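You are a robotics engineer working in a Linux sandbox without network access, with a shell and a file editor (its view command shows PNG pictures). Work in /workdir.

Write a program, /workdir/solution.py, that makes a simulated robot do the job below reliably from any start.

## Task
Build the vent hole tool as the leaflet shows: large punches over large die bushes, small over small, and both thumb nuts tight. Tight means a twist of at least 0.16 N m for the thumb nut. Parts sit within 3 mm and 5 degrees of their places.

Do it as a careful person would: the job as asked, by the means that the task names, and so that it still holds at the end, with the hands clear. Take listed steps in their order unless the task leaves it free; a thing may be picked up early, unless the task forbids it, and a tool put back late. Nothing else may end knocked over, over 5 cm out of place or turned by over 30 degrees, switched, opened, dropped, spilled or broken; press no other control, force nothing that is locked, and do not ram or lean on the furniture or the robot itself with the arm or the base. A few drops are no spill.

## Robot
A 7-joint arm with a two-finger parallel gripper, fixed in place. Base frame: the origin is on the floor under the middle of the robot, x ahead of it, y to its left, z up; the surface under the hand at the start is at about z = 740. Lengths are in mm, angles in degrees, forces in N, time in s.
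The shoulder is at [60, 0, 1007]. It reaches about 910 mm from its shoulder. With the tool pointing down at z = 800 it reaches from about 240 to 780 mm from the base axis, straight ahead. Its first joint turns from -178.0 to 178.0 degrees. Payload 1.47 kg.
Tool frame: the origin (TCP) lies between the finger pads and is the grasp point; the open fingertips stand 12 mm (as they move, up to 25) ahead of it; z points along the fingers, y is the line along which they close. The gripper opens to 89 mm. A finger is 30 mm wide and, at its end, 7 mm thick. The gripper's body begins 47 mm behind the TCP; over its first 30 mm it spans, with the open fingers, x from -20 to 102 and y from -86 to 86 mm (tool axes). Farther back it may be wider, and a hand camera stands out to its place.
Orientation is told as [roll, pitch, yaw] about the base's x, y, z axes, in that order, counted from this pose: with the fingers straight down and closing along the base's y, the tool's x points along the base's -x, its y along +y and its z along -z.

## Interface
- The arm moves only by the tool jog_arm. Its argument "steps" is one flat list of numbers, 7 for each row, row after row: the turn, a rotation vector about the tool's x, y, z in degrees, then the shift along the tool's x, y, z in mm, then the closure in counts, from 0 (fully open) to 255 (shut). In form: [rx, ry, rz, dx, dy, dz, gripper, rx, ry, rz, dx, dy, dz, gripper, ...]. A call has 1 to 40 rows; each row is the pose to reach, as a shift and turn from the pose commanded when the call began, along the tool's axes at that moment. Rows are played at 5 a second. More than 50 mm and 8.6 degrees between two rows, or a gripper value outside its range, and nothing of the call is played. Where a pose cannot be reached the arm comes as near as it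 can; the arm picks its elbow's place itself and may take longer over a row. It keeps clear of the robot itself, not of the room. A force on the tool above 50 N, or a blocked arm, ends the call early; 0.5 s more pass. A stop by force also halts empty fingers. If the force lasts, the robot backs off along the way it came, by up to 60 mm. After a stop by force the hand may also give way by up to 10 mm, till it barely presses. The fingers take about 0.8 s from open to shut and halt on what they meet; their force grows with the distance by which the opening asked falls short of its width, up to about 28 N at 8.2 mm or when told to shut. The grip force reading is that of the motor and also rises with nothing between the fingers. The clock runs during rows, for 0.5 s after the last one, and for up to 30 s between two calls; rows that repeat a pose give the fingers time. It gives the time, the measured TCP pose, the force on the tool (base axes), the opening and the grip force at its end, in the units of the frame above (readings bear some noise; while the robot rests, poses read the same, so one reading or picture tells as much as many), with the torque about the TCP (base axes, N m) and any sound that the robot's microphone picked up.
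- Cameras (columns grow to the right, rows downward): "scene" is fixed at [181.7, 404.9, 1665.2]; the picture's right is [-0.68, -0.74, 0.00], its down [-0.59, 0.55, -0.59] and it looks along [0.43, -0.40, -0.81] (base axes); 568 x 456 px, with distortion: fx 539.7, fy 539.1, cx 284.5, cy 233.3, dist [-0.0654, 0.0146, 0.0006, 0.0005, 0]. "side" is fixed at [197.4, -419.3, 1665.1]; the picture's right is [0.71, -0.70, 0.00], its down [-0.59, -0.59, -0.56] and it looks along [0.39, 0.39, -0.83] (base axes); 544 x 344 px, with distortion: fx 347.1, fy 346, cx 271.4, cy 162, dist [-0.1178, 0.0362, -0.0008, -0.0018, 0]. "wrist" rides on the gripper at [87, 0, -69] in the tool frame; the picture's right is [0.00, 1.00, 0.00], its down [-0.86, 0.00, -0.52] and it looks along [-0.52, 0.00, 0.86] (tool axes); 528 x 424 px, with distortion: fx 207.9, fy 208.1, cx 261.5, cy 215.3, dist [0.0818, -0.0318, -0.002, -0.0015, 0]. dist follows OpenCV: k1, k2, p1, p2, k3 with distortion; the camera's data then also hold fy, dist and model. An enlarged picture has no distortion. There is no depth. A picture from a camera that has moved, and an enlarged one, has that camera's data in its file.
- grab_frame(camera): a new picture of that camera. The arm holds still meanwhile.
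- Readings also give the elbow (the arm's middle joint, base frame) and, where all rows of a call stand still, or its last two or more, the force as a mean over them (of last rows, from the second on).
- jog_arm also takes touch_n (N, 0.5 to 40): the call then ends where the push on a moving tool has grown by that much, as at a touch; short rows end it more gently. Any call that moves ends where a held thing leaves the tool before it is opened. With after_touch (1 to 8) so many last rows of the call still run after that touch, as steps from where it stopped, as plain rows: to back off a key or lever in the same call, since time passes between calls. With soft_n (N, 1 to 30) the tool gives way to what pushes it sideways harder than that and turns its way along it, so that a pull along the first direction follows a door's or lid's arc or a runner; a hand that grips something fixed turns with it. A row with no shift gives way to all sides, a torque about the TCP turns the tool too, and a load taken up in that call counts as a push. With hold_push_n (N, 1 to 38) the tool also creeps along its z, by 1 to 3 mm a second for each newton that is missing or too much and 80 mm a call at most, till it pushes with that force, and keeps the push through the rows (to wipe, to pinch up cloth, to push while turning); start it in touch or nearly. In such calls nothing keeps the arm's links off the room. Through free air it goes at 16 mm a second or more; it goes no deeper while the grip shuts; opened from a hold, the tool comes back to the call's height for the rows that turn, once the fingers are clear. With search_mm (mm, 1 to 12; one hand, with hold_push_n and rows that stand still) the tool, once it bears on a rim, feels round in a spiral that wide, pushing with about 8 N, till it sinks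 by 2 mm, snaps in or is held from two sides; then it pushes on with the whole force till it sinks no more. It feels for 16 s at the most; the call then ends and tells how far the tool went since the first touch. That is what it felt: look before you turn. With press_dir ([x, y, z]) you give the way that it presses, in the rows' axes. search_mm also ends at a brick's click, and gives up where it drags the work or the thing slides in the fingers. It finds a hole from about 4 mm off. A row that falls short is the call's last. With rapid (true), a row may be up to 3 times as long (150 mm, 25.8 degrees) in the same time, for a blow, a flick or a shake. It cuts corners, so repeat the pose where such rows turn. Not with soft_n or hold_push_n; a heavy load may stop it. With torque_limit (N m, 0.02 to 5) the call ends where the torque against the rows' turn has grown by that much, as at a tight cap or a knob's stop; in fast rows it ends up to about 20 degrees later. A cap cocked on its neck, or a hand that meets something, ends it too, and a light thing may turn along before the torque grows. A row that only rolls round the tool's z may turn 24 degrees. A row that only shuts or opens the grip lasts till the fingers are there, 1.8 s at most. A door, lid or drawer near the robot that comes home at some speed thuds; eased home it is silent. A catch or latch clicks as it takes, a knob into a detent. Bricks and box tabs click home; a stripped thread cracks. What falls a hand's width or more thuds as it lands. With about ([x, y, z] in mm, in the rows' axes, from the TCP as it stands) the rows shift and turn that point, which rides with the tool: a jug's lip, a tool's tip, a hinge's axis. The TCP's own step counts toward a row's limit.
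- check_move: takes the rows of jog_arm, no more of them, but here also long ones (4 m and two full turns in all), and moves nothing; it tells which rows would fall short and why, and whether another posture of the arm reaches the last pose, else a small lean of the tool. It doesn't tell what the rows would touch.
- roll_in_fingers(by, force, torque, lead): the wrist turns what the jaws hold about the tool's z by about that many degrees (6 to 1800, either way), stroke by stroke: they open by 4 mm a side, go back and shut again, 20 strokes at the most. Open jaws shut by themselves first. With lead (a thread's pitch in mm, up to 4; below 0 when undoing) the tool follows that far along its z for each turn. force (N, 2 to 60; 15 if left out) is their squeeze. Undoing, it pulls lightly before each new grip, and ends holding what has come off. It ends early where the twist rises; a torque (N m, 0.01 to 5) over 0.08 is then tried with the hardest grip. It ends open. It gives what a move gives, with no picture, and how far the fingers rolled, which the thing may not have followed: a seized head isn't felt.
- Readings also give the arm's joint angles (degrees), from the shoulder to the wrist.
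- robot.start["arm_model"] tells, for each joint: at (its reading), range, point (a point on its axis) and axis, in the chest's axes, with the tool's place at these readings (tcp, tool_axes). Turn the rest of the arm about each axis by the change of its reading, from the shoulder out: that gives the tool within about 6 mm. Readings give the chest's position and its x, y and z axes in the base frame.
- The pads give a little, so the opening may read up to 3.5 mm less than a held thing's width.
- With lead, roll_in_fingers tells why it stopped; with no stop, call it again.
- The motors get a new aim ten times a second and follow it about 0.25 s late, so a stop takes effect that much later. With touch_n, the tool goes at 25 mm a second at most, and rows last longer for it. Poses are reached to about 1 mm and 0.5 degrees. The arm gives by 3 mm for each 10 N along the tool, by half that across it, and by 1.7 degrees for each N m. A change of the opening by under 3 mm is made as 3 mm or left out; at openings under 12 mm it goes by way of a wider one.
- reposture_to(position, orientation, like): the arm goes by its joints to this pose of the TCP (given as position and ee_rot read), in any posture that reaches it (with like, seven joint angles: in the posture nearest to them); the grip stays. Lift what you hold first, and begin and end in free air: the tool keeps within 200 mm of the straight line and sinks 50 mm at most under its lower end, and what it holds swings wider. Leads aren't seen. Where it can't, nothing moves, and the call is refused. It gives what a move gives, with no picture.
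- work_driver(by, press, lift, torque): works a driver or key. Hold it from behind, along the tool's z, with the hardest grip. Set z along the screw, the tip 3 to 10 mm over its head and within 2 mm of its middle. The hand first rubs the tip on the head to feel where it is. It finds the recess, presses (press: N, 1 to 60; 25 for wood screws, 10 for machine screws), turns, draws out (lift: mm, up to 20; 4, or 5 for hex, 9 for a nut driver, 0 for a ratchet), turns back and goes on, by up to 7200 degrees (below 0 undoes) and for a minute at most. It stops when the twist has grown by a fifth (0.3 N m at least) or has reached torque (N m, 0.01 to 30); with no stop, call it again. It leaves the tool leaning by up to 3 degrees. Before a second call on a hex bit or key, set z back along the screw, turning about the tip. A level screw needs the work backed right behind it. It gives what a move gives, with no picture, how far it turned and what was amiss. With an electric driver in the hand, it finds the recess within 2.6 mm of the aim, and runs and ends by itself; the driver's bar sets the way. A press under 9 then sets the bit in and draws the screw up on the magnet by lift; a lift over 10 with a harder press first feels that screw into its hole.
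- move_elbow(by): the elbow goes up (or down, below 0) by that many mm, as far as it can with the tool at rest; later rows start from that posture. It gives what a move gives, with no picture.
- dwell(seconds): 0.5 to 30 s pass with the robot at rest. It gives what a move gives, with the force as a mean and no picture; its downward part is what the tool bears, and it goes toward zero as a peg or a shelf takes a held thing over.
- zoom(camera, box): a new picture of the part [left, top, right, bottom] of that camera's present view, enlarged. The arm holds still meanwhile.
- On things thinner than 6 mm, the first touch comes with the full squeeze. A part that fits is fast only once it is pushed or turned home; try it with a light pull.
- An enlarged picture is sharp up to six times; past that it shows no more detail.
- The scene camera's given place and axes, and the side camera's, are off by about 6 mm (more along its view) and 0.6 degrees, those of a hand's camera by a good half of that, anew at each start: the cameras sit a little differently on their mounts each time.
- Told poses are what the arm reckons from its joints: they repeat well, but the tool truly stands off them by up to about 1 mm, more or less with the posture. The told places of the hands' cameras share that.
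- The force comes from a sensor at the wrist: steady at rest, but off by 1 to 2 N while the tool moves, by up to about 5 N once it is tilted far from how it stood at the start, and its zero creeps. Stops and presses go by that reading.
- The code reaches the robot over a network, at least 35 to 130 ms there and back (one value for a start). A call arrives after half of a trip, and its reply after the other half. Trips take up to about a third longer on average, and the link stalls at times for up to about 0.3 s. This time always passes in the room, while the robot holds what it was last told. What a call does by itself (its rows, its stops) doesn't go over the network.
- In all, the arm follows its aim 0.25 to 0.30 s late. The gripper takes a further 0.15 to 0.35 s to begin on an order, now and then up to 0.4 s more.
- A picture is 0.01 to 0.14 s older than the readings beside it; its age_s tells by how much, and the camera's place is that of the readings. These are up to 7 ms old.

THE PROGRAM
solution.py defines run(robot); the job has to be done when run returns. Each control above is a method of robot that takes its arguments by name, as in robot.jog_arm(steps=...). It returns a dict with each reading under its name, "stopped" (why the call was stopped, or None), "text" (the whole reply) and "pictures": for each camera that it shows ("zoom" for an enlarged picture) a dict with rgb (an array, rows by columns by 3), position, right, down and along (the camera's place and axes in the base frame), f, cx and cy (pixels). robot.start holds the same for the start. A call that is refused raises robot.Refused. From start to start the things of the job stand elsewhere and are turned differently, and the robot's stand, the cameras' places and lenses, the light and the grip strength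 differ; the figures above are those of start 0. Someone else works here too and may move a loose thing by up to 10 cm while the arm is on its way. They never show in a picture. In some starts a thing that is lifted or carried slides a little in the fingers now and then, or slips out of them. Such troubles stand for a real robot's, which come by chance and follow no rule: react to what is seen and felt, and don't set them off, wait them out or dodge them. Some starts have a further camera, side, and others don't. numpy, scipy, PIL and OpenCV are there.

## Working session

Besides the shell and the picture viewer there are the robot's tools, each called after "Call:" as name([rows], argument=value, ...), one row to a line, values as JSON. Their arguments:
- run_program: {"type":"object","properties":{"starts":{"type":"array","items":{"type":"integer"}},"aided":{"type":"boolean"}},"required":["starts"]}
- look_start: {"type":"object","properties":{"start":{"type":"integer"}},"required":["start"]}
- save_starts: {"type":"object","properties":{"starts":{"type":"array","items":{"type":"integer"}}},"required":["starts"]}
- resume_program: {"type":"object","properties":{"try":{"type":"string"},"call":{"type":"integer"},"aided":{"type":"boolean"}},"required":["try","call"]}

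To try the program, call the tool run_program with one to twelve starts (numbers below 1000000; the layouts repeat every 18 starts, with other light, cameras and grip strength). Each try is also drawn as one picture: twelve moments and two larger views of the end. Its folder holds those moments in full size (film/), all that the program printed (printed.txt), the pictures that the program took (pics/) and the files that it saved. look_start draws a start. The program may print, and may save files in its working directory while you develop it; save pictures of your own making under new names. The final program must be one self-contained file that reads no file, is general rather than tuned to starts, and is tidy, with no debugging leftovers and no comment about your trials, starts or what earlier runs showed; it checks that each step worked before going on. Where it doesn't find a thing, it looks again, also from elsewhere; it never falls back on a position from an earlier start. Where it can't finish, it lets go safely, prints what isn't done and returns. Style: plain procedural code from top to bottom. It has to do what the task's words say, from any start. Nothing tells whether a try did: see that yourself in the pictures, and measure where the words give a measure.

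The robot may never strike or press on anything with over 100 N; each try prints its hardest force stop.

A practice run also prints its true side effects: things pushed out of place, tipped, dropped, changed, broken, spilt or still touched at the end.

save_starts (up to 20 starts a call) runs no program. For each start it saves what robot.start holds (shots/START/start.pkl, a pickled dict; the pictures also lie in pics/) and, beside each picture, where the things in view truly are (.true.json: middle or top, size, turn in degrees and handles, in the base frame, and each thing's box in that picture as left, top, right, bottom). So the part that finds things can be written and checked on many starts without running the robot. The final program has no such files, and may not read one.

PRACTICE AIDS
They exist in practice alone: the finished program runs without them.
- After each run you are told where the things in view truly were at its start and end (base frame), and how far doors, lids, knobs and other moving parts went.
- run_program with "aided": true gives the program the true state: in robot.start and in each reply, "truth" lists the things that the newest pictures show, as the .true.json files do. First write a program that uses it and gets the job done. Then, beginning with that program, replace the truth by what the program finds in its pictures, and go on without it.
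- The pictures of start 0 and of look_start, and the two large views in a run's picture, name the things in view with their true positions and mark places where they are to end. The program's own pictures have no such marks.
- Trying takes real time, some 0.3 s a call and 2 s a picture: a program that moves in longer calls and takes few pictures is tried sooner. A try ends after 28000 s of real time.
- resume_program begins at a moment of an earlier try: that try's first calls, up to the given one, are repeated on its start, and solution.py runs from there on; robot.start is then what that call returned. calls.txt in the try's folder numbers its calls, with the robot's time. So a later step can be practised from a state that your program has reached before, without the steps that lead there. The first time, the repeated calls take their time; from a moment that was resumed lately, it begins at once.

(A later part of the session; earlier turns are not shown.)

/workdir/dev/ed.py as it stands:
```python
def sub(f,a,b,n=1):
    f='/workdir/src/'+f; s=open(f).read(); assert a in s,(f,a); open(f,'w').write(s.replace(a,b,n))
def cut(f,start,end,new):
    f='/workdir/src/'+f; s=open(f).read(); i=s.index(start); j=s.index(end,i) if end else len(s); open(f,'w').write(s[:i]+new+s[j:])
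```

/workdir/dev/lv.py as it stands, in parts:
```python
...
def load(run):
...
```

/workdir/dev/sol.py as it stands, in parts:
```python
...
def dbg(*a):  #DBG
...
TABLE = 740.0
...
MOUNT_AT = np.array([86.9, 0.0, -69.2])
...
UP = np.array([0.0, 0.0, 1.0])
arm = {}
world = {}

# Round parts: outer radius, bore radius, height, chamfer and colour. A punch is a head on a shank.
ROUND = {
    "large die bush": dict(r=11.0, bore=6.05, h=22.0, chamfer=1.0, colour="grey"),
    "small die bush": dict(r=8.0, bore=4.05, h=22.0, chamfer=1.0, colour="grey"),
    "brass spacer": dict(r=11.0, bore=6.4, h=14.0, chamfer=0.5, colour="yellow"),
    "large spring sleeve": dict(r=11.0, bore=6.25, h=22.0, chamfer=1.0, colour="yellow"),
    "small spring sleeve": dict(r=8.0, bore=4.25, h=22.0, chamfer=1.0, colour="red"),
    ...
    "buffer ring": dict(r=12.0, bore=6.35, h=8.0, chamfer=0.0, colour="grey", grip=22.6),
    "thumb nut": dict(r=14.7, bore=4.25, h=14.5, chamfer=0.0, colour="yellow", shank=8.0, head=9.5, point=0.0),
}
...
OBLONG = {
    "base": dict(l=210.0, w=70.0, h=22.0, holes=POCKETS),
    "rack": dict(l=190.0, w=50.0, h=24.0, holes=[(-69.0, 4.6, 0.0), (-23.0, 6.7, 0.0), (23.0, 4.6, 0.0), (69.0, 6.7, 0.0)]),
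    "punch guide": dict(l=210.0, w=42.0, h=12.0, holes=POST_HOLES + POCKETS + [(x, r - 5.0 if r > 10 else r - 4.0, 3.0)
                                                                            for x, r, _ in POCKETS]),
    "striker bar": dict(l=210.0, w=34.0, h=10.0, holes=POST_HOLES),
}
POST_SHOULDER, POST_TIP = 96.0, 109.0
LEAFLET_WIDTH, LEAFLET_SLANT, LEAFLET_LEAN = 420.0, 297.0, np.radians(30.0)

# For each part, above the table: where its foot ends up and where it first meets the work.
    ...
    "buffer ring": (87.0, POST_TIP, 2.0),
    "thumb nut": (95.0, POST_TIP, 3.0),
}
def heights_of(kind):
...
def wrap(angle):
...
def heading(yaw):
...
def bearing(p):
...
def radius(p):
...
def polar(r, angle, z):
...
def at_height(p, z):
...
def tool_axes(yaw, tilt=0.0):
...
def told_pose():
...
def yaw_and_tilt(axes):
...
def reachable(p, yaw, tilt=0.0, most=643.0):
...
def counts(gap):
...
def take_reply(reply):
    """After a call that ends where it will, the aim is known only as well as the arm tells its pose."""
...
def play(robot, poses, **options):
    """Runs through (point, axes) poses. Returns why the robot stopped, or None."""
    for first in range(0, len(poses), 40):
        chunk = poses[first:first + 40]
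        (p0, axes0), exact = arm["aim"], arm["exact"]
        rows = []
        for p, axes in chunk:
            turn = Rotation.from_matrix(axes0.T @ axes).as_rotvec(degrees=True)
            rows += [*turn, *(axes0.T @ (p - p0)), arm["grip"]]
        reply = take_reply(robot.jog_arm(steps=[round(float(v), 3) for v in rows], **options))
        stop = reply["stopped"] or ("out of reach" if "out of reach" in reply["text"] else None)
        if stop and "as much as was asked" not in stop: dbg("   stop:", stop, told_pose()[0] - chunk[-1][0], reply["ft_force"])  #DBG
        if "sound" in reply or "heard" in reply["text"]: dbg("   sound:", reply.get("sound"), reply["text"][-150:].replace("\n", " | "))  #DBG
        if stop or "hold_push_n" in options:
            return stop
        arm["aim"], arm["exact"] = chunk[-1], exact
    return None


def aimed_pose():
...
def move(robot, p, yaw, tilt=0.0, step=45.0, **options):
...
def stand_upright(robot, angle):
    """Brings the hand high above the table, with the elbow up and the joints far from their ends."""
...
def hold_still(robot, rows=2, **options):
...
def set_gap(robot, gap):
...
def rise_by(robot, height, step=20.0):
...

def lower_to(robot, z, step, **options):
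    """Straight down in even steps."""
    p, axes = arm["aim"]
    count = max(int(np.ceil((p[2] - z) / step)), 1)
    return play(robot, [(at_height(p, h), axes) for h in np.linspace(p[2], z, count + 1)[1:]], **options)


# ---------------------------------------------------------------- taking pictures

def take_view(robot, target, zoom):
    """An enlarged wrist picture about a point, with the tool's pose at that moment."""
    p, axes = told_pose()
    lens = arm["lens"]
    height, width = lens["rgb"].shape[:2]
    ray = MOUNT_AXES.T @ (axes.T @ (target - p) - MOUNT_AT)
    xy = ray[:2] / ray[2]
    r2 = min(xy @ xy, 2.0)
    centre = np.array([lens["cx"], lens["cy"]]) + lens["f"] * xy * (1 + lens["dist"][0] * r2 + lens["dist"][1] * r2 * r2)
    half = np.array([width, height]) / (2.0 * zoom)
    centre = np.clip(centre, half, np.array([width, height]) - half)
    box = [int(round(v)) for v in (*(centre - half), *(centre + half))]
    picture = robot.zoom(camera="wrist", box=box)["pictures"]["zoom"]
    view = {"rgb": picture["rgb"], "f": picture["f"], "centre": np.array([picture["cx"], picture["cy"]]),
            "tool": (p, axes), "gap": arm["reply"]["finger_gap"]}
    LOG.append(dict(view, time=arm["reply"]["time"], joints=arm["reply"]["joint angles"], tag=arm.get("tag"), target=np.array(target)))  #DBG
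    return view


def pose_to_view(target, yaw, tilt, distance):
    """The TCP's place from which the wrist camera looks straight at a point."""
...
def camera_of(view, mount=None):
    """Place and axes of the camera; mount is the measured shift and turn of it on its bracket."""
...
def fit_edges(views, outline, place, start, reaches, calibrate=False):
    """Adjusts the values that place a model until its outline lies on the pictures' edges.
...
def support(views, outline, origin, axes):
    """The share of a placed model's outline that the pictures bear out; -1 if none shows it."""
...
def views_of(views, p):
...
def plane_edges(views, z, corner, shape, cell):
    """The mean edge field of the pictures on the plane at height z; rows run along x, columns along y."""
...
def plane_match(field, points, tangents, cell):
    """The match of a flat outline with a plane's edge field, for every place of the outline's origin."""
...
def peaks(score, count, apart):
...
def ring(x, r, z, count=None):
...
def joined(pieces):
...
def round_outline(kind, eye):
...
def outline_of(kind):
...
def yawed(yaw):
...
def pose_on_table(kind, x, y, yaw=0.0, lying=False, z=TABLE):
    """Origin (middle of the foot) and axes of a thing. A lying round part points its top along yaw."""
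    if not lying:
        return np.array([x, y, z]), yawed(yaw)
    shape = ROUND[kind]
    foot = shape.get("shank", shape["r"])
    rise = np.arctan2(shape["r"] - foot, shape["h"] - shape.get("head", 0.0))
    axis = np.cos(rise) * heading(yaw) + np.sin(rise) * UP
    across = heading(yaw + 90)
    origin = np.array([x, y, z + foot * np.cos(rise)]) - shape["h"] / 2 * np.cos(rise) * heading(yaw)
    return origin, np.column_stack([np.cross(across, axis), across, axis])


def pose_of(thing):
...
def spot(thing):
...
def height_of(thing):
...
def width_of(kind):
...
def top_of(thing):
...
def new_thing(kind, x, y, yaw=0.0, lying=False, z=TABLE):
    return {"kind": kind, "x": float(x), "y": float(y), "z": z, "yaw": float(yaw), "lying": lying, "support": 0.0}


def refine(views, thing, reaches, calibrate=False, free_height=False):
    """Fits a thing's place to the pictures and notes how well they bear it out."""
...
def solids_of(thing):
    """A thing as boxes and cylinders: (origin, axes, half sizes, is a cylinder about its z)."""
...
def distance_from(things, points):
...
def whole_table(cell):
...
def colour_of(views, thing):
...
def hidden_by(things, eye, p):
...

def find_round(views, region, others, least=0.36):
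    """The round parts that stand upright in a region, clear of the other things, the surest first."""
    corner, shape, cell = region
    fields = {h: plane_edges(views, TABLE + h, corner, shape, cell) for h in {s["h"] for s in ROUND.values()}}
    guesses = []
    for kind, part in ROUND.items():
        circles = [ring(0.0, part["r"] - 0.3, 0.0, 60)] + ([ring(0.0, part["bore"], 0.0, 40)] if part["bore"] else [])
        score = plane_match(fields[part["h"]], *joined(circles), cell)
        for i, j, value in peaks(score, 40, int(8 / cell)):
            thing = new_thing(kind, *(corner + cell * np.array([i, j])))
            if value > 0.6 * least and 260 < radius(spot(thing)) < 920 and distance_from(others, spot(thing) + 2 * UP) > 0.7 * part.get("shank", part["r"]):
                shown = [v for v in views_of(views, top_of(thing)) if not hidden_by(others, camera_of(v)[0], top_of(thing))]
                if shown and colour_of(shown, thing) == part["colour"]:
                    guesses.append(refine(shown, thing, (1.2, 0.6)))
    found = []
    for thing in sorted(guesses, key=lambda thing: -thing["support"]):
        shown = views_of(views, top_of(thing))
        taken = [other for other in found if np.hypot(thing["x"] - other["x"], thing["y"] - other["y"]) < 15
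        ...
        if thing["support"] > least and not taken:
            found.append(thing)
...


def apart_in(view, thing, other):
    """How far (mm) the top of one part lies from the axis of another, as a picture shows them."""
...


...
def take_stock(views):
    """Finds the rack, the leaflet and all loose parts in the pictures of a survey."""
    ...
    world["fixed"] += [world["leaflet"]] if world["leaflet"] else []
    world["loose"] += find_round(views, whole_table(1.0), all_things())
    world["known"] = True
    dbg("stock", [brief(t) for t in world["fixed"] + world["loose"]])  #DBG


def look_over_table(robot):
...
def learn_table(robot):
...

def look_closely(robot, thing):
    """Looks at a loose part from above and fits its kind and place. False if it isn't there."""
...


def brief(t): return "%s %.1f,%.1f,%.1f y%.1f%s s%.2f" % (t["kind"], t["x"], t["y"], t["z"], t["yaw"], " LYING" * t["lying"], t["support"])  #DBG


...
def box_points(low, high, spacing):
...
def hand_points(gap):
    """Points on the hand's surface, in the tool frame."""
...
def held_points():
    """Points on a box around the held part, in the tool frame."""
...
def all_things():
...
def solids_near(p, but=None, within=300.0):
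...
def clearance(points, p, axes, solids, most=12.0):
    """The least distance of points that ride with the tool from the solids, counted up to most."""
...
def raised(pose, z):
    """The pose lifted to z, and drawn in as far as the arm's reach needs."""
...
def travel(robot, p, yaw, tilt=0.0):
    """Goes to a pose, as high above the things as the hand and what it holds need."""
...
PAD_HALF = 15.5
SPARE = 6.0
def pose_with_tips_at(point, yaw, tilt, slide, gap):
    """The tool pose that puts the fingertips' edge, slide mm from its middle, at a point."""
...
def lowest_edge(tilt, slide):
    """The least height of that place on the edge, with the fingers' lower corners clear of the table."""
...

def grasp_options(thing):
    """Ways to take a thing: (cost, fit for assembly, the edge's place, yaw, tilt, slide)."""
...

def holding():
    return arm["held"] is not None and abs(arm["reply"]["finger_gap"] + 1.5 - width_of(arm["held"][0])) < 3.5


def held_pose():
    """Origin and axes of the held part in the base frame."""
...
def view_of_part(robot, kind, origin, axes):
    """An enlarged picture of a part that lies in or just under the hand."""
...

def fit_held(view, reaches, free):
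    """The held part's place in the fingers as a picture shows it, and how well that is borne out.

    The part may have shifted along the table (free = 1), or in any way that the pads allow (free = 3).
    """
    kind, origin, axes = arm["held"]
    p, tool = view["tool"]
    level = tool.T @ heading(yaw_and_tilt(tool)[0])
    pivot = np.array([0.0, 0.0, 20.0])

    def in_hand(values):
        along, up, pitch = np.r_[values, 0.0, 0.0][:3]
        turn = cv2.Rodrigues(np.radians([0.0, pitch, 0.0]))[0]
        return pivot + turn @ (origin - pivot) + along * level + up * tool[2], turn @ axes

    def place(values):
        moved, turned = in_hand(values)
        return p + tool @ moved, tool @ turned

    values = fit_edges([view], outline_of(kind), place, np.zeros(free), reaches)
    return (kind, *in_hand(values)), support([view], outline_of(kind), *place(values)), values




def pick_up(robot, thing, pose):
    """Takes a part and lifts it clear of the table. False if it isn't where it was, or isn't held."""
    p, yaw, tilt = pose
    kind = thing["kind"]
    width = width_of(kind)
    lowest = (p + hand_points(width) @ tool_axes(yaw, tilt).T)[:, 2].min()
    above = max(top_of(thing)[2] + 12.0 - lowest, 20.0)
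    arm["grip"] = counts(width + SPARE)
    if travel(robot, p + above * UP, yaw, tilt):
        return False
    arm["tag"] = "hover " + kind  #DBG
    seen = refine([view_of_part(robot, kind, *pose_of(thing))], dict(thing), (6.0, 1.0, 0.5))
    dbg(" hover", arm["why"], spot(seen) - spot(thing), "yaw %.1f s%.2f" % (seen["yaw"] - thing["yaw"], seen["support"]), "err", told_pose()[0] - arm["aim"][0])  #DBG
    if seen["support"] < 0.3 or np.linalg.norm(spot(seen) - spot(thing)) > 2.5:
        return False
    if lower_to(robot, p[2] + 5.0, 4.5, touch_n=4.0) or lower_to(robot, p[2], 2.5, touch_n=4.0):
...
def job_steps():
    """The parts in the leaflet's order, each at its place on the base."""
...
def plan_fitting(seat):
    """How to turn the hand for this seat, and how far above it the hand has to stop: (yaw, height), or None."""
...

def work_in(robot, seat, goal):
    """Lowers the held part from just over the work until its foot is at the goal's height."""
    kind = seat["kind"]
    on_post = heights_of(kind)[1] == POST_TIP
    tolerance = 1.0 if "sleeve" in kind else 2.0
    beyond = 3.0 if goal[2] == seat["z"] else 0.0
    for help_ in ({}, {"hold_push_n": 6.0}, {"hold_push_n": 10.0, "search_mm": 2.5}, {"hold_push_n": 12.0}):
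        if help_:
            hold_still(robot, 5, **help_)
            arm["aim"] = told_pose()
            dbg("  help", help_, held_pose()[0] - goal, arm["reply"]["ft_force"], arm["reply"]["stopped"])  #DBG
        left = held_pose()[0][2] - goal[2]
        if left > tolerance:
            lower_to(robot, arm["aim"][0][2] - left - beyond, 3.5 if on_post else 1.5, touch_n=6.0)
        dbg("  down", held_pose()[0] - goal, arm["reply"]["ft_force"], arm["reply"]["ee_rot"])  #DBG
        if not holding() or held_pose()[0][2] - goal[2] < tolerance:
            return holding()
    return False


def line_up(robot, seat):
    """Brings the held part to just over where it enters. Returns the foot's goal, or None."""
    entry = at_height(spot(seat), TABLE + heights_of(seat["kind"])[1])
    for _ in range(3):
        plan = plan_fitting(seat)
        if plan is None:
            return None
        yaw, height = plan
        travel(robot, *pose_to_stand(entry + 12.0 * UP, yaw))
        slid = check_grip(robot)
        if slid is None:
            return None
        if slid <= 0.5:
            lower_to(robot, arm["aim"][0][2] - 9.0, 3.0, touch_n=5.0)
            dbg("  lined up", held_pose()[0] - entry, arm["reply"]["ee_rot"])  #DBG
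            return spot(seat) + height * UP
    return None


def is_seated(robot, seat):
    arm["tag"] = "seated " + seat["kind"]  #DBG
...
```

View /workdir/pics/a.png

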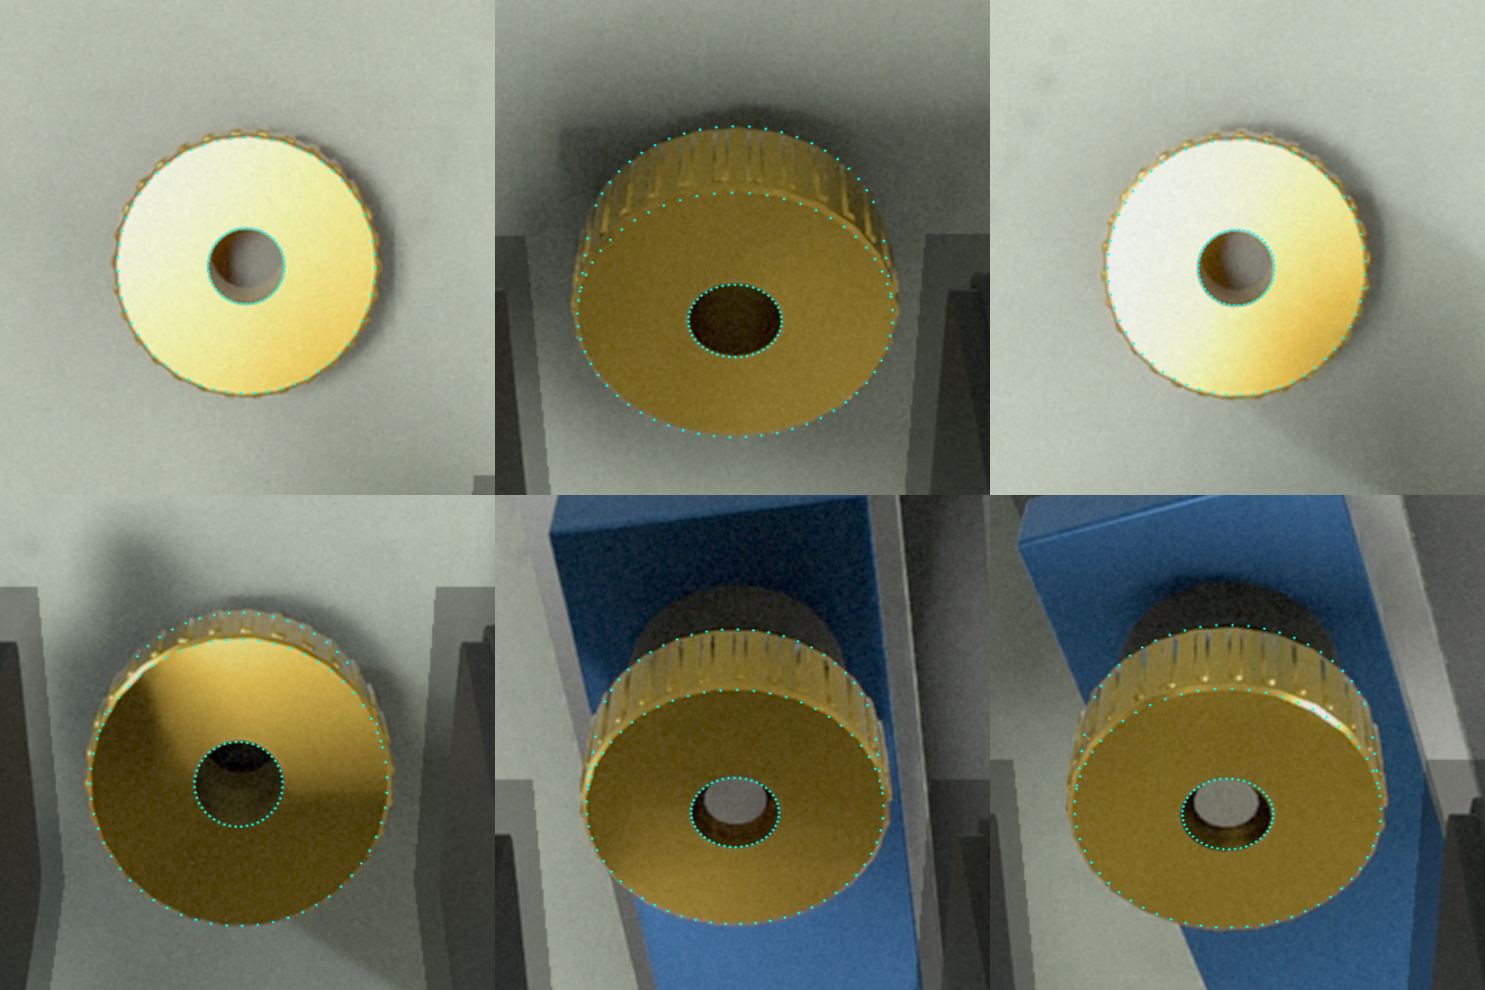

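```bash
cd /workdir/dev; python3 - <<'E'
from ed import *
sub('12_parts.py','dict(r=14.7, bore=4.25, h=14.5, chamfer=0.0, colour="yellow", shank=8.0, head=9.5, point=0.0)','dict(r=14.5, bore=4.25, h=15.0, chamfer=0.0, colour="yellow", shank=8.0, head=10.5, point=0.0)')
sub('12_parts.py','"thumb nut": (95.0,','"thumb nut": (95.5,')
sub('12_parts.py','A punch is a head on a shank.','Punches and nuts are a head on a shank;\n# the rubber ring stays round only if the fingers stop at a set opening.')
sub('12_parts.py','POST_SHOULDER, POST_TIP = 96.0, 109.0\n','POST_SHOULDER, POST_TIP = 96.0, 109.0\nPITCH, THREAD_TRAVEL, TIGHT = 1.25, 7.0, 0.25\n')
sub('35_models.py','''"lying": lying, "support": 0.0}''','''"lying": lying, "support": 0.0,
            "kinds": {kind: 1.0}}''')
sub('35_models.py','''    rise = np.arctan2(shape["r"] - foot, shape["h"] - shape.get("head", 0.0))''','''    rise = np.arctan2(shape["r"] - foot, shape["h"] - shape.get("head", 0.0))''')
cut('20_motion.py','def lower_to','\n\n# ---------------------------------------------------------------- taking','''def lower_to(robot, z, step, **options):
    """Straight down in even steps."""
    p, axes = arm["aim"]
    count = max(int(np.ceil((p[2] - z) / step)), 1)
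    stop = play(robot, [(at_height(p, h), axes) for h in np.linspace(p[2], z, count + 1)[1:]], **options)
    if stop and "on the row's line" in stop:
        arm["aim"] = (at_height(p, arm["aim"][0][2]), axes)
    return stop
''')
sub('20_motion.py','''        if stop or "hold_push_n" in options:''','''        if stop and "left the tool" in stop:
            arm["lost"] = True
        if stop or "hold_push_n" in options:''')
sub('20_motion.py','target=np.array(target)))','target=np.array(target), held=arm.get("held")))')
cut('40_find.py','def find_round','def apart_in','''def upright_guesses(views, region, least):
    corner, shape, cell = region
    fields = {h: plane_edges(views, TABLE + h, corner, shape, cell) for h in {s["h"] for s in ROUND.values()}}
    for kind, part in ROUND.items():
        circles = [ring(0.0, part["r"] - 0.3, 0.0, 60)] + ([ring(0.0, part["bore"], 0.0, 40)] if part["bore"] else [])
        score = plane_match(fields[part["h"]], *joined(circles), cell)
        for i, j, value in peaks(score, 40, int(8 / cell)):
            if value > 0.6 * least:
                yield new_thing(kind, *(corner + cell * np.array([i, j])))


def lying_guesses(views, region, kinds, others):
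    corner, shape, cell = region
    cells = np.dstack([*np.meshgrid(*(corner[k] + cell * np.arange(shape[k]) for k in (0, 1)), indexing="ij"),
                       np.full(shape, TABLE + 4.0)])
    free = distance_from(others, cells) > 4.0
    for kind in kinds:
        field = plane_edges(views, TABLE + ROUND[kind]["r"], corner, shape, cell)
        yaws = np.arange(0.0, 360.0 if "shank" in ROUND[kind] else 180.0, 10.0)
        scores = []
        for yaw in yaws:
            origin, axes = pose_on_table(kind, 0.0, 0.0, yaw, True)
            points, tangents = round_outline(kind, (1e4 * UP - origin) @ axes)
            points, tangents = origin + points @ axes.T, tangents @ axes.T
            level = np.abs(tangents[:, 2]) < 0.8
            along = tangents[level] / np.linalg.norm(tangents[level, :2], axis=1, keepdims=True)
            scores.append(plane_match(field, points[level], along, cell))
        scores = np.array(scores)
        for i, j, _ in peaks(scores.max(0) * free, 25, int(5 / cell)):
            for k in np.argsort(-scores[:, i, j])[:2]:
                yield new_thing(kind, *(corner + cell * np.array([i, j])), yaws[k], True)


def find_round(views, guesses, others, least):
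    """The round parts that the pictures bear out, clear of the other things, the surest first."""
    fitted = []
    for thing in guesses:
        part = ROUND[thing["kind"]]
        if 200 < radius(spot(thing)) < 920 and distance_from(others, spot(thing) + 2 * UP) > 0.7 * part.get("shank", part["r"]):
            shown = [v for v in views_of(views, top_of(thing)) if not hidden_by(others, camera_of(v)[0], top_of(thing))]
            if shown and colour_of(shown, thing) == part["colour"]:
                fitted.append(refine(shown, thing, (3.0, 2.0, 1.2, 0.6) if thing["lying"] else (1.2, 0.6)))
    found = []
    for thing in sorted(fitted, key=lambda thing: -thing["support"]):
        shown = views_of(views, top_of(thing))
        taken = [other for other in found if np.hypot(thing["x"] - other["x"], thing["y"] - other["y"]) < 15
                 or np.mean([apart_in(view, thing, other) < 7 for view in shown] or [1]) > 0.4]
        if thing["support"] > least and not taken:
            thing["kinds"] = {}
            found.append(thing)
        for other in taken or [thing]:
            other["kinds"].setdefault(thing["kind"], thing["support"])
    return found


''')
cut('50_world.py','    world["loose"] += find_round','    world["known"] = True','''    upright = find_round(views, upright_guesses(views, whole_table(1.0), 0.36), all_things(), 0.36)
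    world["loose"] += [thing for thing in upright if thing["support"] > 0.55]
    known = [thing["kind"] for thing in all_things()]
    missing = [kind for kind in ROUND if known.count(kind) < 2]
    if missing:
        world["loose"] += find_round(views, lying_guesses(views, whole_table(1.5), missing, all_things()), all_things(), 0.36)
    world["loose"] += [thing for thing in upright if thing["support"] <= 0.55]
''')
cut('50_world.py','def look_closely','def brief','''def view_from_above(robot, thing, tilt_wanted=25.0, turn_wanted=0.0):
    """An enlarged picture of a thing from a quarter of a metre away."""
    target, out = top_of(thing), bearing(spot(thing))
    solids = solids_near(target)
    ways = [(tilt, turn) for tilt in np.arange(9.0, 58.0, 8.0) for turn in np.arange(-90.0, 91.0, 22.5)]
    ways.sort(key=lambda way: abs(way[0] - tilt_wanted) + 0.1 * abs(way[1] - turn_wanted))
    for tilt, turn in ways:
        p = pose_to_view(target, out + turn, tilt, 250.0)
        if reachable(p, out + turn, tilt) and clearance(hand_points(89), p, tool_axes(out + turn, tilt), solids, 20.0) >= 20.0:
            travel(robot, p, out + turn, tilt)
            break
    return take_view(robot, target, 6.0 if thing["kind"] in ROUND else 2.0)


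def look_closely(robot, thing):
    """Looks at a loose part from above and fits its kind and place. False if it isn't there."""
    arm["tag"] = "look " + thing["kind"]  #DBG
    view = view_from_above(robot, thing)
    kind = thing["kind"]
    kinds = [other for other in ROUND if ROUND[other]["colour"] == ROUND[kind]["colour"]] if kind in ROUND else [kind]
    turns = (0.0, 180.0) if thing["lying"] or kind in OBLONG else (0.0,)
    reaches = (8.0, 3.0, 1.5, 0.8, 0.5) if len(turns) > 1 else (8.0, 1.5, 0.8, 0.5)
    rivals = [refine([view], dict(thing, kind=other, yaw=thing["yaw"] + turn), reaches) for other in kinds for turn in turns]
    rivals.sort(key=lambda rival: -rival["support"] - thing["kinds"].get(rival["kind"], 0.25))
    dbg(" look", brief(thing), "->", [brief(t) for t in rivals[:2]])  #DBG
    thing.update(rivals[0], kinds={rivals[0]["kind"]: rivals[0]["support"]})
    return thing["support"] > 0.45


''')
cut('70_pick.py','def grasp_options','def holding','''def standing_grasps(thing):
    """Ways to take a thing: (cost, fit for assembly, the edge's place, yaw, tilt, slide)."""
    kind, foot, out = thing["kind"], spot(thing), bearing(spot(thing))
    height, grip = height_of(thing), heights_of(kind)[2]
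    for turn in np.arange(-157.5, 158.0, 7.5):
        for slide in (0.0,) if kind == "thumb nut" else (0.0, -3.0, 3.0, -6.0, 6.0):
            yield 0.4 * abs(slide) + 0.006 * abs(turn), True, foot + grip * UP, out + turn, 0.0, slide
        for tilt in (0.0, 12.0, 24.0, 34.0, 42.0, 50.0) if abs(turn) < 100 else (0.0,):
            for slide in (-13.0, -9.0, -5.0, 0.0, 5.0, 9.0):
                for overlap in {min(most, height - lowest_edge(tilt, slide)) for most in (14.0, 9.0, 5.0)}:
                    off_middle = abs(slide + 0.5 * overlap * np.sin(np.radians(tilt)))
                    if overlap > 4.2 and off_middle < 12.0:
                        yield (6.0 + 0.06 * tilt + 0.15 * off_middle + 0.4 * max(10.0 - overlap, 0) + 0.006 * abs(turn), False,
                               foot + (height - overlap) * UP, out + turn, tilt, slide)


def bar_grasps(thing):
    foot, grip = spot(thing), heights_of(thing["kind"])[2]
    for yaw in (thing["yaw"], thing["yaw"] + 180.0):
        for shift in (0.0, -6.0, 6.0):
            yield 0.2 * abs(shift), True, foot + grip * UP + shift * heading(yaw), yaw, 0.0, 0.0
        for tilt in (0.0, 10.0, 20.0, 30.0, 40.0, 48.0, -10.0, -20.0):
            slide = -np.sign(tilt) * min(0.6 * abs(tilt), 13.0)
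            for shift in (0.0, -8.0, 8.0, -16.0, 16.0):
                yield (6.0 + 0.1 * abs(tilt) + 0.3 * abs(shift), False,
                       foot + lowest_edge(tilt, slide) * UP + shift * heading(yaw), yaw, tilt, slide)


def lying_grasps(thing):
    """Best of all with the fingers leaning so far toward the foot that the wrist can stand the part up."""
    shape, middle = ROUND[thing["kind"]], spot(thing)
    head = shape.get("head", shape["h"])
    for top in (thing["yaw"],) if "shank" in shape else (thing["yaw"], thing["yaw"] + 180.0):
        for tilt, yaw in ((55.0, top + 180.0), (-34.0, top)):
            corner = shape["h"] / 2 - min(head, 10.0 if "shank" in shape else 8.0) + (shape["r"] - 1.7) / np.tan(np.radians(abs(tilt)))
            yield 1.0 * (tilt < 0), False, middle + corner * heading(top) + 1.7 * UP, yaw, tilt, -np.sign(tilt) * PAD_HALF
    centre = middle + (shape["h"] - head) / 2 * heading(thing["yaw"])
    for yaw in (thing["yaw"], thing["yaw"] + 180.0):
        for tilt, slide in ((0, 0), (0, -8), (0, 8), (0, -13), (0, 13), (15, -10), (-15, 10), (30, -14), (45, -15)):
            yield 6.0 + 0.05 * abs(tilt) + 0.1 * abs(slide), False, centre + lowest_edge(tilt, slide) * UP, yaw, tilt, slide


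def hover_height(thing, pose):
    p, yaw, tilt = pose
    lowest = (p + hand_points(width_of(thing["kind"])) @ tool_axes(yaw, tilt).T)[:, 2].min()
    return max(top_of(thing)[2] + 12.0 - lowest, 20.0)


def in_sight(thing, pose):
    """Whether the camera sees a part from above this grasp."""
    p, yaw, tilt = pose
    eye = p + hover_height(thing, pose) * UP + tool_axes(yaw, tilt) @ MOUNT_AT
    line = np.linspace(eye, top_of(thing), 40)[:-4]
    return thing["kind"] in OBLONG or distance_from([other for other in all_things() if other is not thing], line).min() > 5.0


def plan_grasp(thing):
    """The best grasp that the arm reaches and the neighbours leave room for: (pose, fit for assembly), or None."""
    width = width_of(thing["kind"])
    points = np.vstack([hand_points(width + SPARE), hand_points(width)])
    solids = solids_near(spot(thing), thing)
    options = bar_grasps(thing) if thing["kind"] in OBLONG else lying_grasps(thing) if thing["lying"] else standing_grasps(thing)
    best, best_score = None, -np.inf
    for cost, final, point, yaw, tilt, slide in sorted(options, key=lambda option: option[0]):
        if 6.0 - cost <= best_score:
            break
        pose = pose_with_tips_at(point, yaw, tilt, slide, width)
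        if reachable(*pose) and reachable(pose[0] + 40 * UP, yaw, tilt):
            room = clearance(points, pose[0], tool_axes(yaw, tilt), solids, 6.0)
            if room > 1.5 and room - cost > best_score:
                score = room - cost - 2.5 * (not in_sight(thing, pose))
                if score > best_score:
                    best, best_score = (pose, final), score
                    arm["why"] = "room %.1f cost %.1f turn %.0f tilt %.0f slide %.0f z %.1f %s" % (room, cost, wrap(yaw - bearing(pose[0])), tilt, slide, point[2] - TABLE, final)  #DBG
    return best


''')
cut('70_pick.py','def holding','def held_pose','''def holding():
    return not arm["lost"] and arm["held"] is not None and abs(arm["reply"]["finger_gap"] + 1.2 - width_of(arm["held"][0])) < 3.2


''')
cut('70_pick.py','def fit_held',None,'''def fit_held(view, reaches, free):
    """The held part's place in the fingers as a picture shows it, how well that is borne out and how far it moved.

    The pads let it shift along the table (0), sink (1) or pitch (2); free names which of these to allow.
    """
    kind, origin, axes = arm["held"]
    p, tool = view["tool"]
    level = tool.T @ heading(yaw_and_tilt(tool)[0])
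    pivot = np.array([0.0, 0.0, 20.0])

    def in_hand(values):
        along, up, pitch = np.eye(3)[free].T @ values
        turn = cv2.Rodrigues(np.radians([0.0, pitch, 0.0]))[0]
        return pivot + turn @ (origin - pivot) + along * level + up * tool[2], turn @ axes

    def place(values):
        moved, turned = in_hand(values)
        return p + tool @ moved, tool @ turned

    values = fit_edges([view], outline_of(kind), place, np.zeros(len(free)), reaches)
    return (kind, *in_hand(values)), support([view], outline_of(kind), *place(values)), values


def note_grip(thing):
    """The place in the fingers of a part that they have just shut on, and so centred."""
    at, axes = told_pose()
    origin, turned = pose_of(thing)
    lean = axes.T @ turned
    lean[1], lean[:, 1] = 0.0, 0.0
    if thing["kind"] in ROUND:
        lean[:, 0] = np.cross([0.0, 1.0, 0.0], lean[:, 2])
    lean[:, 1] = np.cross(lean[:, 2], lean[:, 0])
    arm["held"] = (thing["kind"], axes.T @ (origin - at) * [1.0, 0.0, 1.0], lean / np.linalg.norm(lean, axis=0))
    arm["lost"] = False


def pick_up(robot, thing, pose):
    """Takes a part and lifts it clear of the table. False if it isn't where it was, or isn't held."""
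    p, yaw, tilt = pose
    kind = thing["kind"]
    if thing["lying"] and "shank" not in ROUND[kind]:
        thing["yaw"] += 180.0 * (heading(thing["yaw"]) @ tool_axes(yaw, tilt)[:, 2] > 0)
    above = hover_height(thing, pose)
    arm["grip"] = counts(width_of(kind) + SPARE)
    if travel(robot, p + above * UP, yaw, tilt):
        return False
    if in_sight(thing, pose):
        arm["tag"] = "hover " + kind  #DBG
        seen = refine([view_of_part(robot, kind, *pose_of(thing))], dict(thing), (6.0, 1.0, 0.5))
        offset = spot(seen) - spot(thing)
        dbg(" hover", arm["why"], offset, "yaw %.1f s%.2f" % (seen["yaw"] - thing["yaw"], seen["support"]))  #DBG
        if seen["support"] < 0.28 or np.linalg.norm(offset) > 3.0:
            return False
        thing.update(x=thing["x"] + 0.6 * offset[0], y=thing["y"] + 0.6 * offset[1])
        p = p + 0.6 * offset
    if move(robot, p + 5.0 * UP, yaw, tilt, 4.5, touch_n=4.0) or lower_to(robot, p[2], 2.5, touch_n=4.0):
        dbg(" touched on the way down", told_pose()[0] - p, arm["reply"]["ft_force"])  #DBG
        if told_pose()[0][2] > p[2] + 2.0:
            rise_by(robot, above)
            return False
    set_gap(robot, ROUND.get(kind, {}).get("grip", 0.0))
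    note_grip(thing)
    if not holding():
        dbg(" missed, gap", arm["reply"]["finger_gap"])  #DBG
        let_go(robot, above)
        return False
    arm["tag"] = "taken " + kind  #DBG
    held, borne_out, values = fit_held(view_of_part(robot, kind, *held_pose()), (1.5, 0.8, 0.4), [0])
    dbg(" taken gap %.1f" % arm["reply"]["finger_gap"], "err", told_pose()[0] - p, values, "s%.2f" % borne_out)  #DBG
    if borne_out > 0.3:
        arm["held"] = held
    world["loose"] = [other for other in world["loose"] if other is not thing]
    rise_by(robot, 30.0, 12.0)
    return holding()


def let_go(robot, rise):
    set_gap(robot, max(width_of(arm["held"][0]), arm["reply"]["finger_gap"]) + SPARE)
    hold_still(robot, 1)
    arm["held"] = None
    rise_by(robot, rise, 12.0)


def has_slid(robot):
    """Looks at the held part and, if it has slid in the fingers, notes where to."""
    arm["tag"] = "held " + arm["held"][0]  #DBG
    view = view_of_part(robot, arm["held"][0], *held_pose())
    sunk = fit_held(view, (8.0, 2.0, 1.0, 0.5), [1])
    moved = fit_held(view, (8.0, 2.0, 1.0, 0.5, 0.4), [0, 1, 2])
    now, borne_out, values = moved if moved[1] > sunk[1] + 0.1 else sunk
    dbg(" held", sunk[2], "s%.2f" % sunk[1], moved[2], "s%.2f gap %.1f" % (moved[1], arm["reply"]["finger_gap"]))  #DBG
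    if borne_out > 0.3 and np.abs(values).max() > 1.0:
        dbg(" SLID", values)  #DBG
        arm["held"] = now
        return True
    return False


def standing_tilt():
    """The tilt of the hand at which the held part is upright."""
    axes = arm["held"][2]
    return np.degrees(np.arctan2(axes[0, 2], -axes[2, 2]))


def pose_to_stand(foot, yaw):
    """The tool pose in which the held part stands upright with its foot at a point."""
    return foot - tool_axes(yaw, standing_tilt()) @ arm["held"][1], yaw, standing_tilt()


def pose_to_put(place, yaw):
    """The tool pose that stands the held part at a place or, if the wrist can't tilt so far, lays it there.

    Also gives the thing as it will then rest.
    """
    kind, origin, axes = arm["held"]
    tilt = standing_tilt()
    if -39.0 < tilt < 63.0:
        thing = new_thing(kind, *place[:2], yaw + 180.0 * (axes[0, 0] < 0))
    else:
        thing = new_thing(kind, *place[:2], yaw + 180.0 * (tilt < 0), True)
        tilt -= np.sign(tilt) * np.degrees(np.arccos(pose_of(thing)[1][2, 2]))
    p = pose_of(thing)[0] - tool_axes(yaw, tilt) @ origin
    lowest = (p + hand_points(width_of(kind)) @ tool_axes(yaw, tilt).T)[:, 2].min()
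    return (p + max(TABLE - lowest, 0.0) * UP, yaw, tilt), thing


def free_place():
    """A clear piece of table from which the held part is easily taken again: (place, yaw of the hand)."""
    kind = arm["held"][0]
    seen = cv2.convexHull(np.float32(world["on_table"]))
    places = np.array([polar(r, angle, TABLE) for r in np.arange(330.0, 661.0, 15.0) for angle in np.arange(-60.0, 70.0, 2.0)])
    places = places[[cv2.pointPolygonTest(seen, (float(x), float(y)), True) > -20.0 for x, y, _ in places]]
    length = np.linspace(-95.0, 95.0, 9) if kind in OBLONG else np.zeros(1)
    options = []
    for turn in (0.0, 30.0, -30.0, 60.0, -60.0, 90.0, -90.0, 135.0, -135.0):
        yaws = np.array([bearing(place) + turn for place in places])
        line = places[:, None] + length[:, None] * np.array([heading(yaw) for yaw in yaws])[:, None]
        room = distance_from(all_things(), line + 3 * UP).min(1) - width_of(kind) / 2
        score = np.minimum(room, 45.0) - 0.03 * np.linalg.norm(places - arm["aim"][0], axis=1) - 0.02 * abs(turn)
        options += zip(score, places, yaws)
    options.sort(key=lambda option: -option[0])
    points = np.vstack([hand_points(width_of(kind) + SPARE), held_points()])
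    for wanted, count in ((8.0, 600), (2.0, len(options))):
        for _, place, yaw in options[:count]:
            (p, _, tilt), thing = pose_to_put(place, yaw)
            if reachable(p, yaw, tilt) and clearance(points, p, tool_axes(yaw, tilt), solids_near(p)) > wanted:
                grasp = plan_grasp(thing)
                if wanted < 8.0 or grasp and (abs(grasp[0][2] - 10.0) > 40.0 if thing["lying"] else grasp[1]):
                    return place, yaw
    return options[0][1:]


def set_down(robot):
    """Puts the held part on the table, lets go and notes it among the loose things."""
    place, yaw = free_place()
    for _ in range(3):
        (p, yaw, tilt), thing = pose_to_put(place, yaw)
        if travel(robot, p + 25.0 * UP, yaw, tilt) or not holding() or not has_slid(robot):
            break
    if holding():
        lower_to(robot, p[2] + 8.0, 6.0, touch_n=4.0) or lower_to(robot, p[2] - 5.0, 1.5, touch_n=3.0)
        dbg(" set down", brief(thing), told_pose()[0] - p)  #DBG
        world["loose"].append(dict(thing, support=1.0))
    else:
        world["known"] = False
    let_go(robot, 35.0)


def drag_closer(robot, bar):
    """Hooks the open fingertips behind a bar that lies too far off to be gripped, and draws it in."""
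    gap = 55.0
    out = bar["yaw"] + 90.0 + 180.0 * (heading(bar["yaw"] + 90.0) @ heading(bearing(spot(bar))) < 0)
    hand, solids = hand_points(gap), solids_near(spot(bar), bar, 400.0)
    half = solids_of(bar)[0][2]
    body = box_points(-half, half, 7.0) + half[2] * UP
    options = []
    for tilt in (20.0, 28.0, 36.0, 44.0):
        behind = half[1] + 8.0 * np.tan(np.radians(tilt))
        for shift in (0.0, -15.0, 15.0):
            corner = spot(bar) + (behind + 5.0) * heading(out) + shift * heading(bar["yaw"]) + 2.5 * UP
            p = pose_with_tips_at(corner, out, tilt, -PAD_HALF, gap)[0]
            for veer in (0.0, -15.0, 15.0) if reachable(p, out, tilt) and reachable(p + 30 * UP, out, tilt) else ():
                way, far = -heading(out + veer), 0.0
                while (radius(spot(bar) + far * way) > 685.0 and far < 200.0
                       and clearance(hand, p + far * way, tool_axes(out, tilt), solids) > 3.0
                       and clearance(body, spot(bar) + (far + 5.0) * way, yawed(bar["yaw"]), solids) > 5.0):
                    far += 5.0
                gain = radius(spot(bar)) - radius(spot(bar) + far * way)
                options.append((gain - 0.2 * tilt - 0.5 * abs(shift) - abs(veer), far, tilt, p, way))
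    _, far, tilt, p, way = max(options, key=lambda option: option[0], default=(0, 0, 0, 0, 0))
    dbg(" drag", far, tilt, way)  #DBG
    arm["grip"] = counts(gap)
    if far < 15.0 or travel(robot, p + 30.0 * UP, out, tilt):
        return False
    if not lower_to(robot, p[2], 3.0, touch_n=4.0):
        move(robot, p + (far + 5.0) * way, out, tilt, 5.0, touch_n=15.0)
        moved = spot(bar) + max((told_pose()[0] - p) @ way - 5.0, 0.0) * way
        bar.update(x=moved[0], y=moved[1])
        move(robot, aimed_pose()[0] - 3.0 * way, out, tilt)
    rise_by(robot, 30.0)
    return True
''')
cut('80_build.py','def work_in',None,'''def work_in(robot, seat, goal):
    """Lowers the held part until its foot is at the goal's height; where it catches, it is tried a little aside."""
    kind = seat["kind"]
    entry = TABLE + heights_of(kind)[1]
    tolerance = 1.0 if "sleeve" in kind else 2.0
    beyond = 0.0 if kind == "brass spacer" else 3.0
    middle, yaw, tilt = aimed_pose()
    asides = [None, None] + [size * heading(yaw + angle) for size, angles in ((1.0, (0, 180, 90, 270)), (1.8, (45, 225, 135, 315)))
                             for angle in angles]
    for attempt, aside in enumerate(asides):
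        if aside is not None:
            inside = held_pose()[0][2] < entry - 3.0
            rise_by(robot, 2.5)
            move(robot, at_height(middle, arm["aim"][0][2]) + aside * (0.6 if inside else 1.0), yaw, tilt)
        left = held_pose()[0][2] - goal
        lower_to(robot, arm["aim"][0][2] - left - beyond, 3.5 if entry == TABLE + POST_TIP and left > 20.0 else 1.5,
                 touch_n=(6.0 if attempt == 0 else 9.0) + 4.0 * (kind in OBLONG))
        dbg("  down", attempt, held_pose()[0] - at_height(spot(seat), goal), arm["reply"]["ft_force"])  #DBG
        if not holding() or held_pose()[0][2] - goal < tolerance:
            return holding()
    return False


def line_up(robot, seat):
    """Brings the held part to just over where it enters. Returns the height that its foot can reach, or None."""
    entry = at_height(spot(seat), TABLE + heights_of(seat["kind"])[1])
    for _ in range(3):
        plan = plan_fitting(seat)
        if plan is None: dbg("  no fitting plan", standing_tilt())  #DBG
        if plan is None or travel(robot, *pose_to_stand(entry + 12.0 * UP, plan[0])) or not holding():
            return None
        if not has_slid(robot):
            lower_to(robot, arm["aim"][0][2] - 9.0, 3.0, touch_n=5.0)
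            dbg("  lined up", held_pose()[0] - entry, "yaw %.0f" % wrap(plan[0] - seat["yaw"]), plan[1], "j3 %.0f" % arm["reply"]["joint angles"][2])  #DBG
            return seat["z"] + plan[1] + THREAD_TRAVEL * (seat["kind"] == "thumb nut")
    return None


def is_seated(robot, seat):
    """Looks at a seat from where the hand is and, if that leaves doubt, from farther off."""
    arm["tag"] = "seated " + seat["kind"]  #DBG
    for turn in (None, -45.0, 45.0):
        view = view_of_part(robot, seat["kind"], *pose_of(seat)) if turn is None else view_from_above(robot, seat, 9.0, turn)
        seen = refine([view], dict(seat), (6.0, 1.0, 0.5))
        dbg(" seated", turn, spot(seen) - spot(seat), "s%.2f" % seen["support"])  #DBG
        if seen["support"] > 0.35 and np.linalg.norm(spot(seen) - spot(seat)) < 2.0:
            return True
    return False


def tighten(robot):
    """Runs the nut between the fingers down its thread until the twist, tried twice, is enough."""
    stops = 0
    for _ in range(7):
        reply = take_reply(robot.roll_in_fingers(by=1800, force=15, torque=TIGHT, lead=PITCH))
        dbg("  roll", reply.get("fingers rolled"), reply.get("strokes"), reply["stopped"], reply["position"], reply["ft_force"], reply["text"][-60:].replace("\\n", " | "))  #DBG
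        stops = stops + 1 if "torque asked for" in (reply["stopped"] or "") else 0
        if stops == 2:
            return True
    return False


def fit_part(robot, seat):
    """Puts the held part on its seat, lets go and checks it."""
    entry = TABLE + heights_of(seat["kind"])[1]
    for _ in range(2):
        goal = line_up(robot, seat)
        if goal is None:
            return False
        fitted = work_in(robot, seat, goal)
        rise = max(entry + 12.0 - held_pose()[0][2], 25.0)
        if fitted:
            fitted = seat["kind"] != "thumb nut" or tighten(robot)
            let_go(robot, rise + THREAD_TRAVEL * (seat["kind"] == "thumb nut"))
            return is_seated(robot, seat) and fitted
        rise_by(robot, rise, 6.0)
    return False


def make_room(robot, thing):
    """Moves a part that can't be gripped where it is, or else its nearest neighbour."""
    if thing["kind"] in OBLONG and radius(spot(thing)) > 700.0 and drag_closer(robot, thing):
        return
    for other in sorted(world["loose"], key=lambda other: distance_from([thing], spot(other)))[:4]:
        grasp = other is not thing and look_closely(robot, other) and plan_grasp(other)
        if grasp and pick_up(robot, other, grasp[0]):
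            set_down(robot)
            return
    world["known"] = False


def candidates(kind):
    """The loose things that may be of a kind, the likeliest first."""
    likely = [thing for thing in world["loose"] if thing["kinds"].get(kind, 0.0) > max(thing["kinds"].values()) - 0.15]
    return sorted(likely, key=lambda thing: (thing["kind"] != kind, 0.2 * thing["lying"] - thing["support"]))


def do_step(robot, seat):
    """One try at a step: find the part, take it and fit it."""
    kind = seat["kind"]
    if abs(arm["reply"]["joint angles"][2]) > 75.0:
        angle = bearing(arm["aim"][0])
        travel(robot, polar(500.0, angle, 1065.0), angle, 21.0)
        stand_upright(robot, angle)
        dbg(" upright", arm["reply"]["joint angles"])  #DBG
    if not world["known"] or not candidates(kind):
        take_stock(look_over_table(robot))
    blocked = None
    for thing in candidates(kind):
        sure = thing["support"] > 0.55
        if not look_closely(robot, thing):
            world["loose"] = [other for other in world["loose"] if other is not thing]
            if sure:
                break
        elif thing["kind"] == kind:
            grasp = plan_grasp(thing)
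            if grasp is None:
                dbg(" no grasp")  #DBG
                blocked = thing
                continue
            if pick_up(robot, thing, grasp[0]) and grasp[1] and fit_part(robot, seat):
                return True
            if holding():
                set_down(robot)
            else:
                arm["held"], world["known"] = None, False
            return False
    if blocked:
        make_room(robot, blocked)
    else:
        world["known"] = False
    return False


def build(robot):
    """Returns the steps that are left undone."""
    steps = job_steps()
    world["on_table"] = [spot(thing)[:2] for thing in all_things() if thing["support"] > 0.55]
    for number, seat in enumerate(steps):
        if number < len(world["built"]): continue  #DBG
        dbg("STEP", number, seat["kind"], "call", robot.count)  #DBG
        pickle.dump((arm, world), open("state%02d.pkl" % number, "wb"))  #DBG
        if not any(do_step(robot, seat) for _ in range(8)):
            return [step["kind"] for step in steps[number:]]
        world["built"].append(seat)
    return []


def run(robot):
    arm.update(lens=robot.start["pictures"]["wrist"], grip=0.0, held=None, lost=False, mount=np.zeros(6))
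    world.update(fixed=[], built=[], loose=[], surveys=0, known=False)
    take_reply(robot.start)
    stand_upright(robot, -40.0)
    undone = build(robot) if learn_table(robot) else ["everything: the base was not found"]
    if undone:
        print("Not done:", ", ".join(undone))
    travel(robot, *raised(aimed_pose(), 1000.0))
''')
E
cd ..; sed -i 's#^RESUME = .*#RESUME = None#' dev/wrap.py; python3 build.py dev/wrap.py; cd dev; cat > t6.py <<'E'
import sol,sys; from sol import *
from lv import load
sol.dbg=lambda *a:print(*a)
run,step,t0,t1=sys.argv[1],int(sys.argv[2]),float(sys.argv[3]),float(sys.argv[4])
a,w=pickle.load(open(f'../runs/{run}/state%02d.pkl'%step,'rb')); arm.update(a); world.update(w)
V=[v for v in load(run) if t0<v['time']<t1 and v['tag']=='survey']; print(len(V))
t=time.time(); sol.dbg=lambda *a:None; take_stock(V); print(time.time()-t)
for x in world['loose']: print(brief(x),{k:round(float(v),2) for k,v in x['kinds'].items()})
E
python3 t6.py 010_start4 12 497 513; grep "truly, at the end" ../runs/010_start4/* 2>/dev/null | head -2
```

```text
18
15.742185831069946
striker bar 356.7,197.9,740.0 y267.2 s0.87 {'striker bar': 1.0}
thumb nut 578.6,-355.2,740.0 y0.0 s0.92 {'thumb nut': 0.92, 'large spring sleeve': 0.31, 'brass spacer': 0.3}
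thumb nut 813.3,-274.2,740.0 y0.0 s0.90 {'thumb nut': 0.9, 'brass spacer': 0.31, 'large spring sleeve': 0.28}
buffer ring 616.4,-75.4,740.0 y0.0 s0.84 {'buffer ring': 0.84, 'large die bush': 0.33, 'large punch': 0.26}
buffer ring 724.7,165.7,740.0 y0.0 s0.80 {'buffer ring': 0.8, 'large die bush': 0.33, 'large punch': 0.23, 'small punch': 0.19}
large punch 745.0,-51.2,740.0 y0.0 s0.74 {'large punch': 0.74, 'small punch': 0.42, 'buffer ring': 0.28, 'small die bush': 0.25, 'large die bush': 0.23}
small punch 665.8,-218.6,740.0 y0.0 s0.61 {'small punch': 0.61}
large punch 473.0,49.6,740.0 y73.1 LYING s0.55 {'large punch': 0.55}
buffer ring 709.1,637.7,740.0 y0.0 s0.37 {'buffer ring': 0.37, 'large die bush': 0.29}
```

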